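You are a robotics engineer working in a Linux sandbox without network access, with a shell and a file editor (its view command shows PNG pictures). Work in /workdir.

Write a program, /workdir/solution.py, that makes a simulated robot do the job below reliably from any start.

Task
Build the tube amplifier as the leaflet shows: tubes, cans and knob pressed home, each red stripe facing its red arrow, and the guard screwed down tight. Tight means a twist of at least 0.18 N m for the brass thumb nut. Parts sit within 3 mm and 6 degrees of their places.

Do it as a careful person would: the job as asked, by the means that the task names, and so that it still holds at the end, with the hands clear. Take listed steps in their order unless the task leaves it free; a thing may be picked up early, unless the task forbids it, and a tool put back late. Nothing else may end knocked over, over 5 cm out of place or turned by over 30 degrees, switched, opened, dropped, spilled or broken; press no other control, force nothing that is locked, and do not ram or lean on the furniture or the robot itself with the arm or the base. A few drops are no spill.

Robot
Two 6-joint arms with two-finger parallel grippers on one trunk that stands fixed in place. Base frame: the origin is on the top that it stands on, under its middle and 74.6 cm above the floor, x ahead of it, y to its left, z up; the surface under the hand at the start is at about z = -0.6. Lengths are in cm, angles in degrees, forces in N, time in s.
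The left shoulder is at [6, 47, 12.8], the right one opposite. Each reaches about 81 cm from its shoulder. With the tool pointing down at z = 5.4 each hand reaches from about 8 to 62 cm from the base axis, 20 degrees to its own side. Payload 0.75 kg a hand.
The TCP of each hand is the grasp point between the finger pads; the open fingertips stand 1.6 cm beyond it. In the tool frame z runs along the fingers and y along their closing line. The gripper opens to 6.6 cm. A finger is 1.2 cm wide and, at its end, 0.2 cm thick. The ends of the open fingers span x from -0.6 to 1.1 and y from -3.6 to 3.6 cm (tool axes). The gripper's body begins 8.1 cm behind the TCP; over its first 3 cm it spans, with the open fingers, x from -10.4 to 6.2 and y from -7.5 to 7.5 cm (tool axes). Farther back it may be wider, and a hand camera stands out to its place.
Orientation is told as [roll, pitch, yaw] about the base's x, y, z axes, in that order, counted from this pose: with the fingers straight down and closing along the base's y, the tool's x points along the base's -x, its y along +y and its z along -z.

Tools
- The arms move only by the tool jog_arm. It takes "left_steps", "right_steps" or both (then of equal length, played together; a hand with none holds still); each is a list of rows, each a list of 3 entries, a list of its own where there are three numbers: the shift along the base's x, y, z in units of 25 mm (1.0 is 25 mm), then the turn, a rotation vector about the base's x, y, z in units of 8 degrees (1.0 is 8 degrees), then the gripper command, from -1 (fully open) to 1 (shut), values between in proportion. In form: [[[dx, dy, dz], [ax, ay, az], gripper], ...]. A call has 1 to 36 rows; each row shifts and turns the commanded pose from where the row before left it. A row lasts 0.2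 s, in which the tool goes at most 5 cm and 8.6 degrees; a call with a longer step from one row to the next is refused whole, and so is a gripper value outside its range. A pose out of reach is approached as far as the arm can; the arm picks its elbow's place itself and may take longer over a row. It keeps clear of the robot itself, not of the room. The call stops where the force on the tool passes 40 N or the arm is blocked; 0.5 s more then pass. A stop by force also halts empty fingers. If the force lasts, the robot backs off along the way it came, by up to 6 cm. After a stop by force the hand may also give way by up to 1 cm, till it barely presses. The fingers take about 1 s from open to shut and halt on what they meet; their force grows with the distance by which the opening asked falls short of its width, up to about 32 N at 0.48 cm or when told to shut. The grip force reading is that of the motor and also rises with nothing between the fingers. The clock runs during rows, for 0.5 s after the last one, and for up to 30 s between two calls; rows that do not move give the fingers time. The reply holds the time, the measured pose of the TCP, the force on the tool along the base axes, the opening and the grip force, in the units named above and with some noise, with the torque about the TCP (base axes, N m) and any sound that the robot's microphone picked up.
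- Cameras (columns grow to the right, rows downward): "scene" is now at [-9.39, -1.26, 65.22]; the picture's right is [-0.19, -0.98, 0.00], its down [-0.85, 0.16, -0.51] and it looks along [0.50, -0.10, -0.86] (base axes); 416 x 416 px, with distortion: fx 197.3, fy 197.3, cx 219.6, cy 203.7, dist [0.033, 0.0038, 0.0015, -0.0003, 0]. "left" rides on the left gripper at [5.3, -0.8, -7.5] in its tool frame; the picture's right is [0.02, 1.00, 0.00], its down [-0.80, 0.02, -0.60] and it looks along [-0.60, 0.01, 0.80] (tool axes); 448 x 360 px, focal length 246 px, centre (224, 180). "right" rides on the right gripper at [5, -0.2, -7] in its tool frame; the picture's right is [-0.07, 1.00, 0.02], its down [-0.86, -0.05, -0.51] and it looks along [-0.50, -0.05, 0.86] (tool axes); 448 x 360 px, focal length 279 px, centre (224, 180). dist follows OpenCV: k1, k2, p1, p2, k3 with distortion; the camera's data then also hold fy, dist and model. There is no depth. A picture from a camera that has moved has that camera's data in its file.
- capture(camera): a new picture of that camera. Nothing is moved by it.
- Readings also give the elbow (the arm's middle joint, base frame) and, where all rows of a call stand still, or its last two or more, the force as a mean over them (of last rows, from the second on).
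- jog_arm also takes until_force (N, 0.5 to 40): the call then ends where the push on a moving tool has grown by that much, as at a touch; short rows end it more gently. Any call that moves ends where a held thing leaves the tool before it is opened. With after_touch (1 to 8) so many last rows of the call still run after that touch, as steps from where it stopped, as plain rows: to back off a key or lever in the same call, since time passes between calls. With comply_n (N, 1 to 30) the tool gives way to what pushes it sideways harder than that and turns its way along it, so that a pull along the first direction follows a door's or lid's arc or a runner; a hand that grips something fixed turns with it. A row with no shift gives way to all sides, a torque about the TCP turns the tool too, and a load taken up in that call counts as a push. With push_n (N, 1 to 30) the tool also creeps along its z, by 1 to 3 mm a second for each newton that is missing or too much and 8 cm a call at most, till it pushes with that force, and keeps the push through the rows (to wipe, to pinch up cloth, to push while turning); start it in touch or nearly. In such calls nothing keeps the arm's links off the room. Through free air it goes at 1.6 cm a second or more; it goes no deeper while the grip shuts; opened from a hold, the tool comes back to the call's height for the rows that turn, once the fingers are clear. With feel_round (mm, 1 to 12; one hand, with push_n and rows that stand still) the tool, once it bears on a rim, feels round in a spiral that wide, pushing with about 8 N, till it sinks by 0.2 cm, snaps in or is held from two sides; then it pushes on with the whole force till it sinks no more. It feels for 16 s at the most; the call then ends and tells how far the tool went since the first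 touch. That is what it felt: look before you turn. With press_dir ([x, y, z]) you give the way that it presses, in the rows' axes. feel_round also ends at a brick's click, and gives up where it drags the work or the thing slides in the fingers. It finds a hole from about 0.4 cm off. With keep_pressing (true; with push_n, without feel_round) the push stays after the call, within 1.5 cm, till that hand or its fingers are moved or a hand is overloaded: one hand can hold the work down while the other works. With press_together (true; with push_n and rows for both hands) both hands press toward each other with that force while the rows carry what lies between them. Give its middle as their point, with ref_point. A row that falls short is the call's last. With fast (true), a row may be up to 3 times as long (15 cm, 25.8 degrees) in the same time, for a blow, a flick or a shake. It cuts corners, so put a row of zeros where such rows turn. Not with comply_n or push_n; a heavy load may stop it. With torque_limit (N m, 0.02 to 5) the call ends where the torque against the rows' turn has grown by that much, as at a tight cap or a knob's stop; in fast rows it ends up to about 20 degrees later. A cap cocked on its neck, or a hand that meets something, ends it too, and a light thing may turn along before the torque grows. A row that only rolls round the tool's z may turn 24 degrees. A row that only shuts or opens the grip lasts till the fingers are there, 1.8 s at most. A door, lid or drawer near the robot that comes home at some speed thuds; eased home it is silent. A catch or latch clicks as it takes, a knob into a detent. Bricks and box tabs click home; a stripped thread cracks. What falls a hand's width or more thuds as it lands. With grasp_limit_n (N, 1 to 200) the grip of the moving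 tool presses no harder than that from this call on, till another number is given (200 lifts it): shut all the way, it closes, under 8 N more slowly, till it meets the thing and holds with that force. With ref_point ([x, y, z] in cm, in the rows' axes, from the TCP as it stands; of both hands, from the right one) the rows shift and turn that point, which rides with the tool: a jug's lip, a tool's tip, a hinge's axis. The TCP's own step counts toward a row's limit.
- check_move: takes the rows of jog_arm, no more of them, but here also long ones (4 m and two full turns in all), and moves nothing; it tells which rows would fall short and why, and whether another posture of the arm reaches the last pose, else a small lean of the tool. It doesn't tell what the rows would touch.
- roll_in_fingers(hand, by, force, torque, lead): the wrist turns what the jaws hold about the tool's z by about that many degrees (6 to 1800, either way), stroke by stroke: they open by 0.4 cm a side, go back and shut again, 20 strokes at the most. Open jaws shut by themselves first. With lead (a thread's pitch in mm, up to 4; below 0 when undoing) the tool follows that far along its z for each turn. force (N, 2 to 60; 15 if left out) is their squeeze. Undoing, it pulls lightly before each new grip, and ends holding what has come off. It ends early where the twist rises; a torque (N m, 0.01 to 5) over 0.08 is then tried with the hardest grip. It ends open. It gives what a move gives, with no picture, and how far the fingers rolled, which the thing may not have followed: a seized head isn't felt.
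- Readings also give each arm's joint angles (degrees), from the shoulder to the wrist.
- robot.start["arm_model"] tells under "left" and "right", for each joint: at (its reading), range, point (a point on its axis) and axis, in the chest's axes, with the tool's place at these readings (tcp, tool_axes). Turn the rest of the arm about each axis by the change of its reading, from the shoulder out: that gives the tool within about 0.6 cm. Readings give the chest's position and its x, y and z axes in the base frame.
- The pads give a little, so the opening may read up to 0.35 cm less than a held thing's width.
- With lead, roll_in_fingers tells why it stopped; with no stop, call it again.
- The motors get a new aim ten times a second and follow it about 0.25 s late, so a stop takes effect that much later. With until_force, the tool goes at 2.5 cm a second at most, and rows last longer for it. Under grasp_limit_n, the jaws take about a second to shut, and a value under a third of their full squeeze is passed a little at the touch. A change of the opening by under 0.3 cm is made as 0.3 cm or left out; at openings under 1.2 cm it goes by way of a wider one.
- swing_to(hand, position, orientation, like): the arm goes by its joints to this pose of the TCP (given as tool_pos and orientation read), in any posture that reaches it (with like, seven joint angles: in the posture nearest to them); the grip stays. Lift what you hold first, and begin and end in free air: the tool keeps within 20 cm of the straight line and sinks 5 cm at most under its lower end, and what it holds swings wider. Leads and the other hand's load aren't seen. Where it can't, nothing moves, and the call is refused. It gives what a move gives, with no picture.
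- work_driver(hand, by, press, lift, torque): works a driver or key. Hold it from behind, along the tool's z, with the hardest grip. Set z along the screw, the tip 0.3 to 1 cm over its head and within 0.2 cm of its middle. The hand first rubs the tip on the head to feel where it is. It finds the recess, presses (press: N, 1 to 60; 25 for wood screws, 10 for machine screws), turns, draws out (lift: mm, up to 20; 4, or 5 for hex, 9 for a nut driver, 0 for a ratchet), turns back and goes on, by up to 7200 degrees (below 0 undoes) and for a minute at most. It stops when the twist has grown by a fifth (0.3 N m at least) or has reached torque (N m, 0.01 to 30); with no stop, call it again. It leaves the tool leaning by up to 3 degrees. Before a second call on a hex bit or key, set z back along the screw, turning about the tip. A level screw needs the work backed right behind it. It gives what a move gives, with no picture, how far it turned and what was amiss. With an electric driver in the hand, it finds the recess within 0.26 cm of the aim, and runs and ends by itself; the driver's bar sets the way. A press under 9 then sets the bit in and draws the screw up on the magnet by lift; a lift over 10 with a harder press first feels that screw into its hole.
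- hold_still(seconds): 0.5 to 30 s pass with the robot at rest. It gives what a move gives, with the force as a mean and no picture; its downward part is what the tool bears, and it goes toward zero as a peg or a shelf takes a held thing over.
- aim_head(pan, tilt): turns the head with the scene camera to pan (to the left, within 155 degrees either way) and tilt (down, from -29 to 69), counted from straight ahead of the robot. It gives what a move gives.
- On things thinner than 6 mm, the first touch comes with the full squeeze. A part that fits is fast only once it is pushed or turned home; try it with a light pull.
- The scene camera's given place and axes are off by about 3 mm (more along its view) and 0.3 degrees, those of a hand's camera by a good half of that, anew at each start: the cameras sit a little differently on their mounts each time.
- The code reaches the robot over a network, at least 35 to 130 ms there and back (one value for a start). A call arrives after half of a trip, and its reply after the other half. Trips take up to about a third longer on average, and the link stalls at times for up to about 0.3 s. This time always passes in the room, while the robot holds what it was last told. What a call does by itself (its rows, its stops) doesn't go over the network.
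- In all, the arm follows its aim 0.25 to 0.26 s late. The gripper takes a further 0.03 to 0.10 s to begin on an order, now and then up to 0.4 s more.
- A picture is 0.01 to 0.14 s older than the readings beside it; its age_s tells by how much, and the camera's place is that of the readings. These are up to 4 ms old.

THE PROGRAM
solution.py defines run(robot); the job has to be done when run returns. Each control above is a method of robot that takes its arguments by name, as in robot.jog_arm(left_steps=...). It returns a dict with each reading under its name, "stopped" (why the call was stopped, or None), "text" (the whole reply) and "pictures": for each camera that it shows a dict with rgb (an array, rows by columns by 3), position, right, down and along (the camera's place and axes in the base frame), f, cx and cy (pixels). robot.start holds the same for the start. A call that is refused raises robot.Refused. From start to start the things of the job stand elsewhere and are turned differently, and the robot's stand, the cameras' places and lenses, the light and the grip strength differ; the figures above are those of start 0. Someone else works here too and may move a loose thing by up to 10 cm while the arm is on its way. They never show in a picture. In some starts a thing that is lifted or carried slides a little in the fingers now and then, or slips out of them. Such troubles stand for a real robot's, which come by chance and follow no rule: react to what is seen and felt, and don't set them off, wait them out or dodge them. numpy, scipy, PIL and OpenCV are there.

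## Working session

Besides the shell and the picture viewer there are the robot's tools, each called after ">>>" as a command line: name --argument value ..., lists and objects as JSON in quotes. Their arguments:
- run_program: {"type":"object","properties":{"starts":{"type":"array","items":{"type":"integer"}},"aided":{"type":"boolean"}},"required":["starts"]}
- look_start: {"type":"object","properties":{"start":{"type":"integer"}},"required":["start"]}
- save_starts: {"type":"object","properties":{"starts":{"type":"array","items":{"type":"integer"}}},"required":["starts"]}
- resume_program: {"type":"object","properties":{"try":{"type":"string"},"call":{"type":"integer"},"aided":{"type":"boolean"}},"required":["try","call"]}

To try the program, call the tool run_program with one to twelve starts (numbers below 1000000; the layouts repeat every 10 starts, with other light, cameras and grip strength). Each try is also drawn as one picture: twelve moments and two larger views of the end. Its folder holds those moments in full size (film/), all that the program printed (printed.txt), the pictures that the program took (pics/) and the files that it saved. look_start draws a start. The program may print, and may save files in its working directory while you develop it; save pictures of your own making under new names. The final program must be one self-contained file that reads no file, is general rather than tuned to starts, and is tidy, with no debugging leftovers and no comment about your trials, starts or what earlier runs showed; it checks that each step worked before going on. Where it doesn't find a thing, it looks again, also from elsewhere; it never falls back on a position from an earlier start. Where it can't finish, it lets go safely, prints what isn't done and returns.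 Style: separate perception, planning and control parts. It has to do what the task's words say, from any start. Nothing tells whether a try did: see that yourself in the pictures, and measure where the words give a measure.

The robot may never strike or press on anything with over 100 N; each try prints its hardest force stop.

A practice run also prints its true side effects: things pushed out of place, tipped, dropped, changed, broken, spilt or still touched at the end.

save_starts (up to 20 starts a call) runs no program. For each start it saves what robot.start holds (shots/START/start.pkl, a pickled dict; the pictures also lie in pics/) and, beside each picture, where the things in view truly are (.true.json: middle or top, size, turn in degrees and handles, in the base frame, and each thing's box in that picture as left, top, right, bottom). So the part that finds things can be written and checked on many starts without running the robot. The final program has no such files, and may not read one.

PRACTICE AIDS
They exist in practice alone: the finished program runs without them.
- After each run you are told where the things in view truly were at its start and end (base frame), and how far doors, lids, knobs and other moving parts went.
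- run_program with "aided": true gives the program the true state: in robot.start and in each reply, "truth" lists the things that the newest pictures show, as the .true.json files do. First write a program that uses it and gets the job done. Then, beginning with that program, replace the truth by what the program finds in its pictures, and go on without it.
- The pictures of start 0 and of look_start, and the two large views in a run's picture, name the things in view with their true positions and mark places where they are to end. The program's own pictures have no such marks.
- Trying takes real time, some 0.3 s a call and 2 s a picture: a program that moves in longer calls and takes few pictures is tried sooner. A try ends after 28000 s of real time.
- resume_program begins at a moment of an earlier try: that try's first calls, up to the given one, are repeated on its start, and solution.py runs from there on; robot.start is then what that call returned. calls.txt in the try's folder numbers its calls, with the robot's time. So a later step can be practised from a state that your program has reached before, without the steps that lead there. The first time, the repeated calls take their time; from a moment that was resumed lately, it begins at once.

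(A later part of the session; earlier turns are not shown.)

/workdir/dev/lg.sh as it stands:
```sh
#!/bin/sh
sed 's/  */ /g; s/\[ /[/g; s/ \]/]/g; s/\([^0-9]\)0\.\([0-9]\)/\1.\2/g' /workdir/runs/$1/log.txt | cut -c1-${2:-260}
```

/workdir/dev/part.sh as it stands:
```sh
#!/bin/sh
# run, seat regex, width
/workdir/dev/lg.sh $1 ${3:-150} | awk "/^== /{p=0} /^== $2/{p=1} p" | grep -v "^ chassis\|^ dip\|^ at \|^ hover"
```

```bash
cd /workdir && cat src/60_control.py src/62_rig.py
```

```text
# ======================================================================================
# Control: moving the soft arms accurately
# ======================================================================================

class Arm:
    """Drives one arm along joint paths, making up for the sag and the friction of its joints."""

    STIFFNESS = np.radians([43.0, 265.0, 227.0, 10.6, 37.0, 10.4])     # N m for a degree
    FRICTION = np.array([0.13, 0.50, 0.37, 0.07, 0.16, 0.11])          # degrees
    FRICTION_BY_LOAD = np.array([0.0, 0.075, 0.0, 0.25, 0.2, 0.0])     # degrees for a N m
    SAG = np.array([0.0, 0.26, 0.25, 0.0, 0.04, 0.0])
    SAG_BY_LOAD = np.array([0.0, 0.184, 0.0, 0.52, 0.39, 0.0])
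    DRAG = 4.0                                                         # N by which the shoulder's friction is in doubt
    LEEWAY = np.array([0.08, 0.0, 0.08, 0.2, 0.2, 0.3])                # degrees
    SHOULDER, ROLL = np.eye(6)[[1, 5]]
    FINGERS_DOWN = np.diag([-1.0, 1.0, -1.0])

    def __init__(self, robot, hand):
        self.robot, self.hand = robot, hand
        self.kinematics = Kinematics(hand, robot.start)     # as calibrated
        self.nominal = Kinematics(hand, robot.start)        # as the robot itself reckons
        self.load = self.grip = None     # the part in the fingers, and the tool's pose in its frame
        self.snapped = False             # something has been heard to snap in
        self.read(robot.start)
        picture = robot.start["pictures"].get(hand) or robot.capture(camera=hand)["pictures"][hand]
        self.colour_gains = np.ones(3)
        self.given_mount = inverse(self.kinematics.tool(self.motors)) @ camera_pose(picture)
        self.mount = self.given_mount
        self.sense = np.zeros(6)         # the way in which each joint last moved
        self.course = self.q             # the joint angles last aimed at
        self.command = None              # the motors' present aim, while it is known exactly
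        self.strain = None               # while the tool bears on something: how far the aim lies beyond them
        self.asked_opening = self.opening
        self.at_rest = True

    def read(self, reply):
        """Takes the motor angles that best agree with the rounded readings of joints and tool."""
        motors = np.delete(np.array(reply[self.hand + "_joint angles"], float), 2)
        attitude = Rotation.from_euler("xyz", reply[self.hand + "_orientation"], degrees=True)
        tool = self.nominal.tool(motors)
        spin = attitude * Rotation.from_matrix(self.FINGERS_DOWN @ tool[:3, :3].T)
        weights = np.repeat([1 / 0.01, 1 / np.radians(0.03)], 3)
        errors = np.r_[reply[self.hand + "_tool_pos"] - origin(tool), spin.as_rotvec()] * weights
        rows = np.radians(self.nominal.jacobian(motors)) * weights[:, None]
        self.motors = motors + np.linalg.solve(rows.T @ rows + np.eye(6) / 0.03 ** 2, rows.T @ errors)
        self.opening = reply[self.hand + "_opening"]
        self.torque = np.array(reply[self.hand + "_ft_torque"])
        self.snapped |= "snap" in str(reply.get("heard"))
        self.hindrance = reply["stopped"] or ("out of reach" if "out of reach" in reply["text"] else "")
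        if self.hindrance:
            self.command, self.strain, self.sense = None, None, np.zeros(6)
        self.reply = reply  #dev
        if self.load:
            self.load.pose = self.pose @ inverse(self.grip)
            if self.opening < 0.8:
                part, self.load = self.load, None
                raise Setback(f"the {part.kind.name} has slipped from the {self.hand} hand", part)

    def hold(self, part):
        """Notes that the part, at its present pose, rides with the tool."""
        self.load, self.grip = part, inverse(part.pose) @ self.pose

    @property
    def q(self):
        return self.motors + self.kinematics.offset

    @property
    def pose(self):
        return self.kinematics.tool(self.q)

    def posture(self, tool):
        """The joint angles for a tool pose."""
        q = self.kinematics.joints(tool)
        if not np.isfinite(q).all():
            raise Setback(f"the {self.hand} arm cannot reach its goal")
        return q

    def camera(self, q):
        return self.kinematics.tool(q) @ self.mount

    def aim(self, q, sense):
        """The motor aim under which joints that move in this sense come to rest at q."""
        load = self.kinematics.weight_torques(q)
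        return (q - self.kinematics.offset - self.SAG - self.SAG_BY_LOAD * load
                + sense * (self.FRICTION + self.FRICTION_BY_LOAD * np.abs(load)))

    def rows(self, aims):
        poses = self.nominal.tool(aims)
        shifts = np.diff(origin(poses), axis=0) / 2.5
        turns = untwist(poses[1:] @ inverse(poses[:-1]))[:, 3:] / 8.0
        grip = float(np.clip(1 - 2 * self.asked_opening / FULL_OPENING, -1, 1))
        return [[a.tolist(), b.tolist(), grip] for a, b in zip(shifts, turns)]

    def admits(self, waypoints):
        """Whether the robot finds the way through these joint waypoints clear of its own body."""
        path = self.paced(np.array([self.q, *waypoints]), 3.5)
        path = path[np.linspace(0, len(path) - 1, min(len(path), 30)).round().astype(int)]
        rows = self.rows(np.array([self.aim(self.q, self.sense), *self.aim(path, 0)]))
        return "would meet" not in self.robot.check_move(**{self.hand + "_steps": rows})["text"]

    def anchor(self):
        """Gives the motors their aim afresh, so that it is known exactly. Only then can one joint be
        turned far without stirring the others."""
        command = self.aim(self.q, self.sense)
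        tool = self.nominal.tool(command)
        angles = Rotation.from_matrix(tool[:3, :3] @ self.FINGERS_DOWN).as_euler("xyz", degrees=True)
        self.read(self.robot.swing_to(hand=self.hand, position=origin(tool).tolist(), orientation=angles.tolist(),
                                      like=np.insert(command, 2, 0).tolist()))
        self.command = command

    def send(self, aims, **options):
        """Moves the motors' aim as from the first of these through the others. Returns False if the
        robot cut the move short."""
        aims, rows = np.array(aims), []
        if self.command is not None:
            aims += self.command - aims[0]
            self.command = aims[-1]
        for step, spin, grip in self.rows(aims):
            pieces = int(max(norm(step) / 1.9, norm(spin) / 1.03)) + 1
            rows += [[np.divide(step, pieces).tolist(), np.divide(spin, pieces).tolist(), grip]] * pieces
        for first in range(0, len(rows), 36):
            reply = self.robot.jog_arm(**{self.hand + "_steps": rows[first:first + 36]}, **options)
            self.read(reply)
            if self.hindrance:
                return False
        return True

    def paced(self, knots, speed):
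        """One set of joint angles for each row, easing in and out, at `speed` cm a row at most."""
        dense = np.concatenate([np.linspace(a, b, 24, endpoint=False) for a, b in zip(knots, knots[1:])]
                               + [knots[-1:]])
        poses = self.kinematics.tool(dense)
        steps = untwist(inverse(poses[:-1]) @ poses[1:])
        lengths = np.maximum.reduce([norm(steps[:, :3]), norm(steps[:, 3:]) / 1.8,
                                     np.abs(np.diff(dense, axis=0)).max(1) / 2.2])
        way = np.r_[0, np.cumsum(lengths + 1e-9)]
        count = int(np.ceil(way[-1] / speed + (1.3 if way[-1] > speed / 2 else 0)))
        shares = np.minimum.reduce([np.ones(count), 0.6 * np.arange(1, count + 1), 0.37 * np.arange(count, 0, -1)])
        stations = np.cumsum(shares) / shares.sum() * way[-1]
        return np.column_stack([np.interp(stations, way, angles) for angles in dense.T])

    def follow(self, waypoints, speed=3.5, rest=0, strain=None, **options):
        """Goes through joint waypoints, then stays for `rest` rows.

        A move with a strain is one in touch with something: the motors' aim ends so far beyond the
        last waypoint, and the next move starts from that aim.
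        """
        start, former = (self.q, np.zeros(6)) if self.strain is None else (self.course, self.strain)
        path = np.array([start, *self.paced(np.array([start, *waypoints]), speed)])
        senses = [self.sense]
        for change in np.diff(path, axis=0):
            senses.append(np.where(np.abs(change) > 0.004, np.sign(change), senses[-1]))
        strains = np.linspace(former, np.zeros(6) if strain is None else strain, len(path))
        aims = list(self.aim(path, np.array(senses)) + strains)
        self.sense, self.course, self.strain, self.at_rest = senses[-1], path[-1], strain, rest >= 3
        return self.send(aims + aims[-1:] * rest, **options)

    @property
    def startled(self):
        """Whether the last move was cut short only because empty fingers lost touch with something."""
        return "left the tool" in str(self.hindrance)

    def glide(self, target, speed=1.0, rest=0):
        """Goes straight to a tool pose."""
        for _ in range(3):
            self.relax()
            step = untwist(inverse(self.pose) @ target)
            count = int(np.ceil(max(norm(step[:3]), norm(step[3:]) / 3) + 1e-6))
            path = self.kinematics.joints(self.pose @ twist(np.outer(np.arange(1, count + 1) / count, step)))
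            if self.kinematics.slack(path).min() < -3 or np.abs(np.diff([self.q, *path], axis=0)).max() > 40:
                break
            if self.follow(path, speed, rest):
                return
            if not self.startled:
                break
        raise Setback(f"the {self.hand} arm could not go straight to its goal")

    def back_off(self):
        """Draws the tool back along its fingers, or lifts it where the joints do not allow that."""
        poses = self.pose @ shift(z=-np.arange(5.5, 2.9, -0.5))
        within = self.kinematics.slack(self.kinematics.joints(poses)) > -1
        if within.any():
            self.glide(poses[np.argmax(within)], speed=1.2)
        else:
            self.rise(3.5)

    def lifted(self, q, height):
        """The joint angles at which the shoulder alone has raised the tool by the height."""
        return q + self.SHOULDER * height / np.radians(self.kinematics.jacobian(q)[2, 1])

    def above(self, tool, height):
        """The pose from which a dip by the height leads to a tool pose."""
        return self.kinematics.tool(self.lifted(self.posture(tool), height))

    def rise(self, height):
        self.relax()
        self.follow([self.lifted(self.q, height)], 0.5, 2)

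    def dip(self, travel, force, line=None):
        """Lowers the tool by the shoulder alone, step by step, till it has gone so far, bears down with
        the force, or something snaps in; it then goes on bearing down. Given the joint angles of a line
        to keep to, the other joints are steered there under the load, which is eased while they stray."""
        self.relax()
        start, floor = self.q, origin(self.pose)[2] - travel
        jacobian = self.kinematics.jacobian(start)
        give = -jacobian[2] / 100 / self.STIFFNESS     # degrees for a newton
        stride = (self.lifted(start, -0.25) - start)[1] / give[1]
        aimed, push, astray, idle, stay, arrived = 0.0, 0.0, 0.0, None, np.zeros(6), travel < 0.1 or self.snapped
        trace = []  #dev
        top = self.pose  #dev
        for _ in range(32):
            if arrived and astray < 0.15:
                break
            step = 0.0 if arrived else min(stride + 0.3 * push, force - push + 1.0, 6.0 if line is None else 3.5)
            aimed += step * (np.clip((0.27 - astray) / 0.13, -1, 1) if push > 8 else 1)
            strain = (stay + 0.85 * give * push) * (1 - self.SHOULDER)
            if not self.follow([start + self.SHOULDER * give * aimed], 0.3, 2, strain):
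                break
            went = (self.q - start)[1] / give[1]
            if idle is None and went > 0.2 * stride:
                idle = np.clip(aimed - went, -self.DRAG, self.DRAG)
            push = max(aimed - went - (self.DRAG if idle is None else idle), 0.0)
            arrived = arrived or origin(self.pose)[2] < floor + 0.1 or push >= force or self.snapped
            if line is not None and (push > 3 or arrived):
                miss = (line - self.q) * (1 - self.SHOULDER)
                stay = np.clip(stay + 0.7 * (miss - np.clip(miss, -self.LEEWAY, self.LEEWAY)), -2.5, 2.5)
                astray = norm(jacobian[:2] @ np.radians(miss))
            trace.append(f"{push:.0f}:{100 * origin(top - self.pose)[2]:.0f}/{100 * astray:.0f}")  #dev
        log("    dip", *trace[-14:], "snap" * self.snapped, "i", idle and round(idle), np.round(self.reply[self.hand + "_force"]))  #dev

    def roll(self, angle, speed=4.4, **options):
        """Turns the last joint alone by an angle, clockwise as seen along the fingers. Returns False if
        the robot cut the turn short."""
        start, strain = (self.q, np.zeros(6)) if self.strain is None else (self.course, self.strain)
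        return self.follow([start + self.ROLL * self.kinematics.side * angle], speed, 2, strain, **options)

    def twist(self):
        """What the last joint's turns have built up since the arm was last relaxed, in N m."""
        return 0.0 if self.strain is None else self.kinematics.side * (self.course - self.q)[5] * self.STIFFNESS[5]

    def relax(self):
        """Takes the aim back to where the tool is, so that it presses no more."""
        if self.strain is not None:
            aims = np.linspace(self.aim(self.course, self.sense) + self.strain, self.aim(self.q, 0), 4)
            self.sense, self.strain = np.zeros(6), None
            self.send([*aims, aims[-1]])

    def settle(self, target, point=np.zeros(3), tolerance=0.05, tries=6):
        """Creeps till a point of the tool is within the tolerance of where the target pose has it."""
        for _ in range(tries):
            miss = apply(target, point) - apply(self.pose, point)
            lean = untwist(target @ inverse(self.pose))[3:]
            if norm(miss * [1, 1, 0.3]) < tolerance and norm(lean) < 0.5 + 4 * tolerance:
                return
            self.follow([self.q + self.nudge(miss, lean, apply(self.pose, point))], rest=3)

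    def nudge(self, miss, lean, point):
        """A small change of the joints that corrects the tool, reversing as few of them as it can."""
        jacobian = self.kinematics.jacobian(self.q, point)
        weights = np.array([1, 1, 0.3, 0.12, 0.12, 0.12])
        rows = np.vstack([np.radians(jacobian[:3]), jacobian[3:]]) * weights[:, None]
        wanted = np.r_[miss, lean] * weights
        options = []
        for moving in itertools.product((0.0, 1.0), repeat=6):
            used = rows * moving
            change = np.linalg.solve(used.T @ used + 1e-3 * np.eye(6), used.T @ wanted)
            doubt = moving * (0.02 + 0.15 * self.FRICTION * (change * self.sense <= 0))
            options.append((np.sum((used @ change - wanted) ** 2) + np.sum((rows * doubt) ** 2), change))
        return min(options, key=lambda option: option[0])[1]

    def set_opening(self, opening, **options):
        self.asked_opening = opening
        self.at_rest = True
        return self.send([self.motors] * 3, **options)

    def look(self):
        """A picture from the hand's camera, with the arm at rest."""
        if not self.at_rest:
            self.read(self.robot.hold_still(seconds=0.6))
            self.at_rest = True
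        picture = self.robot.capture(camera=self.hand)["pictures"][self.hand]
        return View(picture, self.camera(self.q), self.colour_gains)
class Rig:
    """Both arms, moved clear of the work and of each other."""

    def __init__(self, robot):
        self.robot = robot
        self.arms = {hand: Arm(robot, hand) for hand in HANDS}
        self.world = None
        self.unexplored = []

    def other(self, arm):
        return next(other for other in self.arms.values() if other is not arm)

    def holder(self):
        return next((arm for arm in self.arms.values() if arm.load), None)

    def space(self, arm):
        other = self.other(arm)
        solids = self.world.obstacles(arm.load) + self.unexplored + arm_solids(other.kinematics, other.q)
        load = arm.load and carry(inverse(arm.grip), self.world.balls_of(arm.load))
        return Space(arm.kinematics, solids, max(arm.opening, arm.asked_opening), load)

    def way_to(self, arm, goal):
        """Joint waypoints to the goal that are free and that the robot admits, or None."""
        space = self.space(arm)
        for stations in ([arm.q, goal], [arm.q, PARKED, goal]):
            legs = [space.route(start, end) for start, end in zip(stations, stations[1:])]
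            if any(leg is None for leg in legs):
                break
            if arm.admits(np.concatenate(legs)):
                return np.concatenate(legs)
        return None

    def travel(self, arm, *goals):
        """Takes an arm to the first of these sets of joint angles to which there is a way."""
        arm.command = None
        for _ in range(3):
            way = next((way for goal in goals if (way := self.way_to(arm, goal)) is not None), None)
            if way is None:
                raise Setback(f"the {arm.hand} arm found no free way")
            arm.follow(way, rest=3)
            miss = untwist(inverse(arm.pose) @ arm.kinematics.tool(way[-1]))
            if norm(miss[:3]) < 1.5 and norm(miss[3:]) < 4 and np.abs(arm.q - way[-1]).max() < 12:
                return
            if arm.hindrance not in ("", "out of reach") and not arm.startled:
                break
        raise Setback(f"the {arm.hand} arm was held up on its way")

    def reach(self, arm, tool):
        self.travel(arm, arm.posture(tool))

    def park(self, arm):
        if np.abs(arm.q - PARKED).max() > 3:
            self.travel(arm, PARKED)

    def park_both(self):
        for arm in self.arms.values():
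            self.park(arm)
```

```bash
cd /workdir && cat src/70_lookout.py src/90_assembly.py
```

```text
# ======================================================================================
# Perception in motion: taking the cameras to where they see
# ======================================================================================

class Lookout:
    """Keeps the world up to date."""

    WORK_MIDDLE, WORK_REACH = (33.0, 0.0), (26.0, 68.0)

    def __init__(self, rig):
        self.rig = rig
        self.world = self.calibration = None
        self.outdated = False     # the whole board may have moved since the last survey

    def look(self, arm):
        """A view from a hand. The fingers and the other arm are ruled out in it, except for a finger
        that is behind the part that it holds."""
        view, other = arm.look(), self.rig.other(arm)
        for hand, side in itertools.product((arm, other), (-1, 1)):
            corners = apply(hand.pose, finger_corners(hand.opening, side))[:16 if hand is arm else None]
            behind = hand is other and hand.load and side * apply(inverse(hand.pose), view.eye)[1] < hand.opening / 2
            if view.local(corners)[:, 2].min() > 0.5 and not behind:
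                view.blank(corners, 5)
        view.screens = arm_solids(other.kinematics, other.q)[:3] + [PALM.moved(other.pose)]
        return view

    def look_from(self, arm, *postures):
        """A view from the first of these postures that the arm can get to, in a list that is empty if
        it gets to none."""
        try:
            self.rig.travel(arm, *postures)
        except Setback as setback:
            log("  no vantage", setback)  #dev
            print(f"A view was left out: {setback}")
            return []
        return [self.look(arm)]

    def overview(self, pan=0.0, tilt=56.0):
        self.rig.robot.aim_head(pan=pan, tilt=tilt)
        picture = self.rig.robot.capture(camera="scene")["pictures"]["scene"]
        return View(picture, camera_pose(picture))

    def find_work(self):
        """Finds the chassis with the head's camera and calibrates both arms on it."""
        rig = self.rig
        rig.unexplored = [box([-100, -150, -10], [150, 150, 13]), box([58, -150, 0], [150, 150, 31])]
        for pan, tilt in ((0, 56), (15, 50), (-15, 62)):
            scene = self.overview(pan, tilt)
            for chassis in rough_poses(scene, CHASSIS, 0.96, [40, 0, 5.5], (20, 45), 10)[:3]:
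                board = rough_poses(scene, BOARD, 0.96, origin(chassis) - 5 * Z, (18, 18), 4)[0]
                self.world = rig.world = World(0.96, chassis, board)
                self.calibration = Calibration(rig.arms, self.world)
                if all(self.calibrate(arm) for arm in self.free_arms(origin(chassis))):
                    return
        raise Setback("the chassis was not found")

    def calibrate(self, arm, wanted=6):
        """Looks at the chassis from postures that differ widely. False if it does not show."""
        world = self.world
        self.rig.park(self.rig.other(arm))
        q, _ = self.rig.space(arm).viewpoints(arm.mount, origin(world.chassis) + Z, [22, 29, 36], [5, 25, 40, 52])
        q = q[(np.abs(q[:, 3]) < 85) & (np.abs(q[:, 5]) < 140)]
        postures = [q[np.argmin(effort(q - np.median(q, 0)))]]
        while len(postures) < wanted + 3:
            postures.append(q[np.argmax(np.min([effort(q - other) for other in postures], 0))])
        gains, tries = [], 0
        while len(gains) < wanted and tries - len(gains) < (4 if gains else 2):
            choice = np.argmin(effort(np.array(postures[:wanted - len(gains) if gains else 1]) - arm.q))
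            tries += 1
            for view in self.look_from(arm, postures.pop(choice)):
                fit = find_chassis_near(view, world.scale, world.chassis)
                if fit.support > 0.65 and fit.count > 100:
                    self.calibration.add(arm, arm.motors, view, CHASSIS, fit)
                    self.calibration.solve()
                    gains.append(colour_gains(view, world.scale, fit.pose))
        if gains:
            arm.colour_gains = np.median(gains, 0)
        self.rig.park(arm)
        return len(gains) >= wanted - 1

    def sweep(self, arm, points, needs, rng):
        """Takes pictures till each point has been seen as often as it needs, or no posture helps."""
        space, lens = self.rig.space(arm), self.look(arm)
        own = points[norm(points - arm.kinematics.shoulder) < 62]
        q = np.concatenate([rng.permutation(space.viewpoints(arm.mount, target * [1, 1, 0] + 3 * Z, [27, 31],
                                                             [rng.uniform(8, 30)])[0])[:40]
                            for target in rng.permutation(own)[:40]])
        cameras = arm.camera(q)
        rays = points - origin(cameras)[:, None]
        worth = (sample(lens.clear, lens.pixels(apply(lens.pose @ inverse(cameras), points)))
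                 * np.clip((48 - norm(rays)) / 10, 0, 1) * np.clip(-5 * unit(rays)[..., 2] - 3, 0, 1))
        for solid in self.world.screens()[:2] + STAND:
            worth *= [~solid.hides(points, eye) for eye in origin(cameras)]
        shots = []
        while (gains := np.minimum(worth, needs) @ needs).max() > 18:
            best = np.argmax(gains / (1.0 + effort(q - arm.q)))
            for view in self.look_from(arm, q[best]):
                shots.append((arm, arm.motors, view))
                needs -= np.minimum(worth[best], needs)
            worth[norm(origin(cameras) - origin(cameras[best])) < 8] *= 0.3
        return shots

    def survey(self):
        """Views of the whole work top. They also refine the calibration."""
        world = self.world
        points = free_spots(world, self.WORK_MIDDLE, self.WORK_REACH, spacing=4.0)
        points = np.concatenate([points + 1.5 * Z, points[::2] + PILLAR.length * Z])
        needs = np.where(world.placed(BOARD.levels(), world.board)[1].distance(points * [1, 1, 0]) < 12, 2.0, 0.7)
        rng = np.random.default_rng(len(self.calibration.sightings))
        shots = []
        for arm in self.rig.arms.values():
            own = (points[:, 1] * arm.kinematics.side < 4)
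            shots += self.sweep(arm, points[own], needs[own], rng)
            self.rig.park(arm)
        views = [view for _, _, view in shots]
        screens = world.screens()
        board = fit_level(BOARD, world.scale, world.board, views, screens, BOARD.RACK).pose
        self.calibration.add_place(BOARD, board)
        for arm, motors, view in shots:
            for shape, pose, hiding in ((BOARD, board, screens), (CHASSIS, world.chassis, world.shapes())):
                if len(visible_edges(shape, world.scale, pose, view, hiding).points) > 40:
                    fit = fit_shape(shape, world.scale, pose, [view], [0.5] * 6, (8, 6, 4, 3, 2), hiding)
                    if fit.support > 0.7:
                        self.calibration.add(arm, motors, view, shape, fit)
        self.calibration.solve()
        for arm, motors, view in shots:
            view.pose = arm.camera(motors + arm.kinematics.offset)
        return views

    def find_parts(self):
        """Surveys the work top anew and finds the parts that are not in their seats."""
        world = self.world
        views = self.survey()
        world.parts = [part for part in world.parts if part.seat]
        wanted = [seat.kind for seat in SEATS if not world.occupant(seat)]
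        world.parts += parts_on(world, wanted, views, free_spots(world, self.WORK_MIDDLE, self.WORK_REACH), 12)
        self.rig.unexplored, self.outdated = [], False
        log("cal", *[np.r_[untwist(a.kinematics.foot)[3:5], a.kinematics.offset].round(1) for a in self.rig.arms.values()], np.sqrt((self.calibration.misfit ** 2).mean()).round(2), true_chassis(self.rig.robot))  #dev
        log("found", [(p.kind.name[:3], origin(p.pose).round().astype(int).tolist(), round(float(p.l), 2)) for p in world.parts if not p.seat])  #dev

    def vantage(self, arm, target, merit, distances, slants):
        """A view of the target from the side that has the most merit, in a list that is empty if
        the arm cannot get one."""
        arm.asked_opening = FULL_OPENING
        q, ways = self.rig.space(arm).viewpoints(arm.mount, target, distances, slants, squint=20)
        costs = (0.25 * effort(q - arm.q) + 0.25 * effort(q - PARKED) + norm(ways) / 14 - merit(unit(ways))
                 + 0.5 * shortfall(arm.kinematics.slack(q), 0, 15))
        return self.look_from(arm, *q[np.argsort(costs)[:60:12]])

    def free_arms(self, target):
        """The arms that hold nothing, the one nearest to the target first."""
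        return sorted((arm for arm in self.rig.arms.values() if not arm.load),
                      key=lambda arm: norm(arm.kinematics.shoulder - target))

    def views_round(self, target, count, distances, slants):
        """Views of a place from sides that differ, taken by the nearer arm."""
        arm = self.free_arms(target)[0]
        self.rig.park(self.rig.other(arm))
        views = []

        def novelty(ways):
            return sum(np.minimum(angle_between(ways, view.eye - target), 60) / 25 for view in views)

        for _ in range(count):
            views += self.vantage(arm, target, novelty, distances, slants)
        return views

    def confirm(self, part):
        """Measures a part from close by. False if it is not there."""
        scale, screens = self.world.scale, self.world.screens(part)
        distances = (24, 30) if part.kind is GUARD else np.array([0, 4, 11]) + max(16, 2.2 * part.kind.length)
        views = self.views_round(landmarks(part.kind, scale, part.pose)[0], 2, distances, (10, 25, 35, 45))
        if not views:
            return False
        sight = recognise(part.kind, scale, part.pose, views, screens, reversal=0.7)
        log("  confirm", round(sight.likeness, 2), origin(sight.pose - part.pose), round(angle_between(axis_of(sight.pose), axis_of(part.pose))))  #dev
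        for view in views: show(view, part.kind, sight.pose, "confirm")  #dev
        if sight.likeness < min(part.kind.doubt, 0.2 if part.seat else 1):
            return False
        part.pose, part.oriented = sight.pose, False
        self.read_stripe(part, views)
        return True

    def search_near(self, part):
        """Looks for a part round the place where it was last known to be."""
        world = self.world
        world.parts.remove(part)
        place = landmarks(part.kind, world.scale, part.pose)[0]
        place[2] = world.ground(place) + 2
        views = self.views_round(place, 3, (28, 33), (5, 18, 30))
        if views:
            world.parts += parts_on(world, [part.kind], views, free_spots(world, place, (14, 14)), 6)
        log("  search", [(round(float(p.l), 2), origin(p.pose).round(1).tolist()) for p in world.loose(part.kind)])  #dev

    def read_stripe(self, part, views):
        """Turns a keyed part's x axis to its stripe, if that shows. Returns how squarely it did."""
        if not part.kind.keyed:
            return 0.0
        bearing, squareness = stripe_bearing(self.world.scale, part.pose, views, self.world.screens(part))
        if squareness > (0.5 if part.oriented and abs(bearing) < 25 else 0.0):
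            part.pose, part.oriented = part.pose @ turn("z", bearing), True
        return squareness

    def drift(self, view):
        """The motion that takes the chassis from where it is known to be to where the view shows it;
        None if it is not near there."""
        world = self.world
        fit = fit_shape(CHASSIS, world.scale, world.chassis, [view], [0.2, 0.2, 0.08, 0.15, 0.15, 0.3], (10, 7, 5, 3, 2),
                        world.shapes())
        log("    chassis", untwist(inverse(world.chassis) @ fit.pose), round(fit.support, 2), fit.count, true_chassis(self.rig.robot))  #dev
        if fit.count < 40:
            return np.eye(4)
        near = fit.support > 0.6 and norm(origin(fit.pose - world.chassis)) < 0.6
        return fit.pose @ inverse(world.chassis) if near else None

    def check_chassis(self):
        """Looks whether the chassis is still in its place, and measures it anew if not."""
        world = self.world
        corners = apply(world.chassis, patch([-10, 10], [-6, 6], 0, ()))
        for view in self.views_round(origin(world.chassis) + Z, 1, (27, 33), (5, 20, 32)):
            drift = self.drift(view)
            if drift is None or norm((apply(drift, corners) - corners)[:, :2]).max() > 0.2:
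                self.find_chassis_again()

    def find_chassis_again(self):
        """Measures the place of a chassis that has been moved, with all that sits on it. If it is not
        near its last place, the head's camera looks for it first."""
        world, before = self.world, self.world.chassis
        shape = FittedChassis([part.seat for part in world.parts if part.seat])
        for far in (False, True):
            if far:
                self.rig.park_both()
                world.move_chassis(rough_poses(self.overview(), CHASSIS, world.scale, origin(before), (13, 13), 10)[0])
            views = self.views_round(origin(world.chassis) + Z, 3, (27, 33), (5, 20, 32))
            fit = views and fit_level(shape, world.scale, world.chassis, views)
            log("  chassis again", fit and (untwist(inverse(before) @ fit.pose), round(fit.support, 2), fit.count), true_chassis(self.rig.robot))  #dev
            if fit and fit.support > 0.45:
                self.calibration.add_place(CHASSIS, fit.pose)
                self.outdated |= norm(origin(fit.pose - before)) > 0.7
                return
        world.move_chassis(before)
        raise Setback("the chassis was not found again")

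    def watch(self, arm, sides=(Y, -Y)):
        """Views of what an arm holds, last its own. A slender part is also seen by the other hand from
        one of the tool's sides, unless that shows it end on."""
        if not arm.load.kind.slender:
            return [self.look(arm)]
        middle, axis = landmarks(arm.load.kind, self.world.scale, arm.load.pose)[0], axis_of(arm.load.pose)

        def merit(ways):
            facing = (ways @ arm.pose[:3, :3] @ np.transpose(sides)).max(1)
            return 3 * facing - 1.5 * (ways @ axis) ** 2 - self.world.clutter(middle, ways)

        views = self.vantage(self.rig.other(arm), middle, merit, (16, 20, 25, 32), (5, 20, 35, 50, 64))
        return [view for view in views if abs(unit(view.eye - middle) @ axis) < 0.8] + [self.look(arm)]

    def measure_hold(self, arm, views):
        """Finds how a part sits between the fingers. Returns the views that showed it, brought into line
        with each other."""
        part = arm.load
        hold = between_pads(part.kind, self.world.scale, part.pose, arm.pose, views, self.world.screens(part))
        telling = {view: sight for view, sight in zip(views, hold.sights) if shows(sight)}
        for view, sight in telling.items():
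            view.pose = hold.pose @ inverse(sight.pose) @ view.pose
        pads = arm.pose @ shift(FINGER_MIDDLE, 0, 1.0)  #dev
        log("    hold", views[0].index, untwist(inverse(pads) @ hold.pose @ inverse(part.pose) @ pads), *np.round(between_pads.scores, 2), len(views), "err", true_error(arm, part.pose), true_error(arm, hold.pose))  #dev
        for view in views: show(view, part.kind, hold.pose, "hold")  #dev
        if telling:
            part.pose = hold.pose
            arm.hold(part)
        return list(telling)

    def follow_nut(self, arm, part):
        """Finds the middle of a nut on its rod, at its known height, from the hand that turns it."""
        view = self.look(arm)
        fit = search_pose(part.kind, self.world.scale, part.pose, [view], [0.2, 0.2, 0.03, 0.5, 0.5, 0.01], np.eye(4))
        log("    nut", origin(fit.pose - part.pose), round(fit.support, 2), fit.count, origin(fit.pose - self.world.seat_pose(part.seat)))  #dev
        show(view, part.kind, fit.pose, "nut")  #dev
        if fit.support > 0.25:
            part.pose = shift_by(origin(fit.pose - part.pose) * [1, 1, 0]) @ part.pose
# ======================================================================================
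# The job
# ======================================================================================

class Assembly:
    ATTEMPTS = 6

    def __init__(self, robot):
        self.rig = Rig(robot)
        self.lookout = Lookout(self.rig)
        self.mishaps = Setback, robot.Refused, ValueError     # the last: geometry that has no solution
        self.world = self.handler = self.fitter = None

    def prepare(self):
        for arm in self.rig.arms.values():
            arm.follow([PARKED])
        TAG[0] = "cal"  #dev
        self.lookout.find_work()
        TAG[0] = "survey"  #dev
        self.lookout.find_parts()
        self.world = self.rig.world
        self.handler = Handler(self.rig, self.lookout, Planner(list(self.rig.arms.values()), self.world))
        self.fitter = Fitter(self.handler)

    def fill(self, seat):
        """Gets a part into this seat and, if it can, home there, recovering from setbacks."""
        TAG[0] = seat.name; log("==", seat.name, self.rig.robot.n, self.rig.robot.clock, len(_SHOWN))  #dev
        doubtful = None
        for attempt in range(self.ATTEMPTS):
            try:
                self.lookout.check_chassis()
                if doubtful:
                    self.trace(doubtful, seat)
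                    doubtful = None
                if attempt in (2, 4):
                    self.handler.empty_hands()
                if not self.world.occupant(seat):
                    self.fitter.insert(self.handler.bring(seat), seat)
                return self.fitter.secure(self.world.occupant(seat))
            except self.mishaps as mishap:
                print(f"{seat.name}: {mishap}")
                log("SETBACK", self.rig.robot.n, len(_SHOWN), mishap, [f.name for f in traceback.extract_tb(mishap.__traceback__)][1:])  #dev
                doubtful = getattr(mishap, "part", None) or doubtful
        if not self.world.occupant(seat):
            raise Setback(f"the {seat.name} could not be fitted")

    def trace(self, part, seat):
        """Finds out what has become of a part that was meant for the seat."""
        world, last_known = self.world, part.pose
        if part not in world.parts:
            return
        if norm(origin(last_known - world.seat_pose(seat))[:2]) < 6:
            part.seat, part.pose = seat, shift(z=0.3) @ world.seat_pose(seat)
            if self.lookout.confirm(part):
                part.seat = seat if world.has_entered(part, seat) else None
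                return
        part.seat, part.pose = None, last_known
        self.lookout.search_near(part)

    def withdraw(self):
        """Sets down what is still held and takes both hands away from the work."""
        steps = [self.handler.empty_hands] if self.handler else []
        steps += [lambda arm=arm: self.rig.park(arm) for arm in self.rig.arms.values() if self.rig.world]
        for step in steps:
            try:
                step()
            except self.mishaps as mishap:
                print(f"While withdrawing: {mishap}")

    def unfinished(self):
        done = [part.seat for part in self.world.parts if part.home] if self.world else []
        return [seat.name for seat in SEATS if not any(seat is other for other in done)]


def run(robot):
    assembly = Assembly(robot)
    try:
        assembly.prepare()
        for seat in SEATS:
            assembly.fill(seat)
    except assembly.mishaps as mishap:
        print(f"Giving up: {mishap}")
    assembly.withdraw()
    unfinished = assembly.unfinished()
    print("Not done: " + ", ".join(unfinished) if unfinished else "The amplifier is built.")
```

```bash
cd /workdir && cat dev/off.py && sh dev/part.sh 033_start85 "thumb nut" 210 | head -90
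```

```text
"""offline: A = load(run, view index) -> Assembly with the arms where they were; V(run, k) -> View"""
import sys,os,pickle
os.makedirs('/tmp/mock',exist_ok=True); os.chdir('/tmp/mock')
exec(open('/workdir/dev/lib.py').read()); exec(open('/workdir/dev/util.py').read())
del print
def log(*a): print(*a)
def show(*a): pass
class R0:
    class Refused(Exception): pass
    def __init__(s): s.start=pickle.load(open('/workdir/shots/0/start.pkl','rb')); s.p=s.start['pictures']; s.ch=None; s.truth=[]; s.n=s.clock=0
    def capture(s,camera): return dict(pictures=s.p)
def raw(run,k): return pickle.load(open(f'/workdir/runs/{run}/views/{k:03d}.pkl','rb'))
def load(run,k):
    v=raw(run,k); R=R0(); R.truth=v['truth']; hold=Arm.hold; held=[]; Arm.hold=lambda a,p:held.append((a,p))
    A=restore(R,f'/workdir/runs/{run}/views/{k:03d}.pkl'); Arm.hold=hold
    a=A.rig.arms[v['hand']]; o=A.rig.other(a); a.motors=v['motors']; a.opening=a.asked_opening=v['opening']; o.motors=o.kinematics.joints(v['other'])-o.kinematics.offset
    for arm,p in held: arm.hold(p); arm.opening=min(arm.opening,2*getattr(p.kind,'radius',2)*A.world.scale)
    return A
def V(run,k):
    v=raw(run,k); w=View(dict(rgb=v['rgb'],f=v['f'],cx=v['c'][0],cy=v['c'][1]),v['pose'],v['gains']); w.index=k
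    w.clear=np.unpackbits(v['clear'])[:w.clear.size].reshape(w.clear.shape); w.screens=[Solid(*s) for s in v['screens']]; return w
== thumb nut by V1 1164 1991.2 113
 confirm .94 [.04 -.05 -.07] 4
 pick 1.9 left 9@[-.1,.1,1.4] 4.6 [18.29 -14.83 -.83]
 take: off [.02 -.01 .02 .02 0. -.02] .93
 shut 2.5 28.2
 hold 156 [0. -0. -0. 0. 0. -0.] .02 .02 1 err [.1 -.1 .1 1.8] [.1 -.1 .1 1.8]
 seating cost 1.0
 hold 157 [0. 0. 0. -0. 0. -0.] .0 .0 1 err [-0. 0. 0. -2.9] [-0. 0. 0. -2.9]
 rim [-.54 -.31 1.02] T[-.5 -.4 1.1] t3 y-77
 felt True [.04 -.05 .42] T[.1 -.1 .5] t0 y-77
 pushed [.04 -.05 -.08] T[.1 -.1 .5] t0 y-77
 released T[.1 0. .5] t0 y-78
 screw left 105.0 6 [53. 43. 32. 0. 99. 49.]
 nut [.03 0. -.01] .47 38 [.08 -.04 .49]
 nut [.03 .05 -.01] .36 33 [.12 .01 .49]
 turn .02 aside .11 [-.01 -.05 -.04] [-.09 .1 .12] [-.04 .06 -.5] [.1 -.2 -.8 -.1 .6] T[.3 .1 1.2] t5 y172
 # 1234 jog_arm 2121.5 heard: thud
 nut [.01 -.03 -0.] .16 38 [.12 -.03 .47]
SETBACK 1247 122 the fingers did not shut on the thumb nut by V1 ['secure', 'screw_down', 'screw_down', 'run_down', 'grip']
 confirm .0 [.31 .3 .12] 4
 search [(1.14, [35.4, -40.3, .2]), (.68, [43.1, 7.0, .2])]
 confirm .91 [.01 -.02 .01] 1
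 pick 1.6 left 9@[-.0,.1,1.4] 4.6 [43.09 7.03 .23]
 take: off [-0. -0. -0. -.01 -.01 0.] .53
 shut 2.46 27.6
 hold 170 [0. 0. 0. -0. -0. 0.] .0 .0 1 err [0. 0. -.1 -178.8] [0. 0. -.1 -178.8]
 seating cost 1.5
 hold 171 [0. 0. 0. 0. -0. -0.] .0 .0 1 err [0. 0. -.1 -179.3] [0. 0. -.1 -179.3]
 rim [-.6 -.2 1.11] T[-.5 -.3 1.1] t180 y-121
 felt False [.17 -.18 1.12] T[.2 -.3 1.1] t180 y-121
 felt False [.21 -.05 1.11] T[.3 -.1 1.1] t180 y-121
 felt False [-.05 .18 1.13] T[-0. .1 1.1] t179 y-121
 felt False [.05 -.18 1.11] T[.1 -.2 1.1] t179 y-121
 hold 172 [0. 0. 0. 0. 0. 0.] .0 .06 1 err [0. -0. -0. -178.2] [0. -0. -0. -178.2]
 felt False [-.1 .03 1.11] T[-0. 0. 1.1] t179 y-121
 felt False [.16 -.24 1.12] T[.2 -.3 1.1] t180 y-121
 felt False [-.05 -.13 1.11] T[-0. -.2 1.1] t179 y-121
 felt False [.08 .19 1.12] T[.2 .1 1.1] t180 y-121
 hold 173 [0. -0. 0. 0. -0. 0.] .0 .04 1 err [.1 .1 -0. -178.9] [.1 .1 -0. -178.9]
 felt False [-.11 -.2 1.11] T[-0. -.3 1.1] t180 y-121
 felt False [.24 .03 1.1] T[.3 0. 1.1] t180 y-121
 felt False [-.19 -.21 1.11] T[-.1 -.3 1.1] t180 y-121
 felt False [-.22 -.02 1.1] T[-.1 -.1 1.1] t180 y-121
 hold 174 [-0. 0. 0. 0. -0. -0.] .0 .05 1 err [.1 0. -0. -179.1] [.1 0. -0. -179.1]
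 felt False [-.14 .15 1.1] T[-.1 .1 1.1] t179 y-121
 felt False [-.37 .07 1.08] T[-.3 0. 1.1] t180 y-121
 felt False [.21 .12 1.09] T[.3 .1 1.1] t179 y-121
 felt False [-.15 .33 1.11] T[-.1 .3 1.1] t179 y-121
 hold 175 [0. -0. 0. -0. -0. 0.] .0 .0 1 err [0. -0. 0. -178.5] [0. -0. 0. -178.5]
SETBACK 1517 134 the thumb nut by V1 did not go in ['insert', 'enter']
 set down [17. 0. -.77]
 confirm .5 [-.07 -.09 -.12] 3
 pick 1.5 left 9@[-.1,.1,1.4] 4.6 [16.91 .16 -.77]
 take: off [.01 -.01 -.01 -.01 -.01 0.] .63
 shut 2.5 27.9
 hold 180 [-.1 -.01 .09 0. -.57 0.] .49 .43 1 err [.1 -.1 -0. -177.2] [0. -.2 .1 -177.8]
 seating cost .7
 hold 181 [-0. 0. 0. 0. 0. -0.] .0 .01 1 err [0. -.1 0. -177.8] [0. -.1 0. -177.8]
 rim [-.69 -.19 1.03] T[-.6 -.3 1.1] t179 y-166
 felt False [.06 .13 1.] T[.2 .1 1.1] t178 y-166
 felt False [.04 -.05 .98] T[.1 -.1 1.1] t179 y-166
 felt False [-.12 .07 1.01] T[-0. 0. 1.1] t179 y-166
 felt False [-.04 -.29 .99] T[.1 -.4 1.1] t179 y-166
 hold 182 [-0. 0. 0. 0. -0. -0.] .0 .02 1 err [-0. -.1 .1 -178.8] [-0. -.1 .1 -178.8]
 felt False [.36 -.25 .97] T[.5 -.3 1.1] t179 y-166
 felt False [-.01 -.1 .96] T[.1 -.1 1.1] t179 y-166
 felt False [.3 -.1 .99] T[.4 -.2 1.1] t179 y-166
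 felt False [-.21 .02 .99] T[-.1 -.1 1.1] t179 y-166
 hold 183 [-0. 0. 0. -0. 0. 0.] .0 .06 1 err [.1 -0. .2 -178.7] [.1 -0. .2 -178.7]
 felt False [.24 .03 .99] T[.3 0. 1.1] t179 y-166
 felt False [.07 .1 .99] T[.1 0. 1.1] t179 y-166
 felt False [-.24 -.22 .96] T[-.2 -.3 1.1] t179 y-166
 felt False [-.05 .24 .96] T[-0. .2 1.1] t179 y-166
 hold 184 [0. 0. 0. -0. 0. 0.] .0 .05 1 err [0. -0. .2 -178.5] [0. -0. .2 -178.5]
 felt False [.37 .2 .98] T[.4 .1 1.1] t179 y-166
 felt False [-.17 .38 .96] T[-.1 .3 1.1] t179 y-166
 felt False [-.01 -.12 .97] T[.1 -.2 1.1] t179 y-166
 felt False [-.4 -.05 .96] T[-.3 -.1 1.1] t179 y-166
 hold 185 [0. -0. 0. -0. -0. 0.] .0 .06 1 err [.1 -0. .1 -178.7] [.1 -0. .1 -178.7]
SETBACK 1766 144 the thumb nut by V1 did not go in ['insert', 'enter']
 hold 187 [0. -0. 0. -0. 0. -0.] .01 .02 1 err [.1 -.1 0. -139.2] [.1 -.1 0. -139.2]
 seating cost .7
 hold 188 [0. -0. 0. 0. -0. -0.] .0 .03 1 err [.1 -0. .2 -179.4] [.1 -0. .2 -179.4]
 rim [-.46 -.55 .93] T[-.4 -.6 1.1] t178 y-166
 felt False [.08 -.11 .93] T[.2 -.2 1.1] t178 y-166
 felt False [.01 -.14 .93] T[.1 -.2 1.1] t178 y-166
 felt False [-.05 .14 .95] T[-0. .1 1.1] t178 y-166
 felt False [-.1 -.01 .94] T[-0. -.1 1.1] t178 y-166
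 hold 189 [0. 0. -0. -0. 0. 0.] .0 .03 1 err [.1 0. .2 -177.5] [.1 0. .2 -177.5]
 felt False [.25 -.07 .93] T[.3 -.1 1.1] t178 y-166
```

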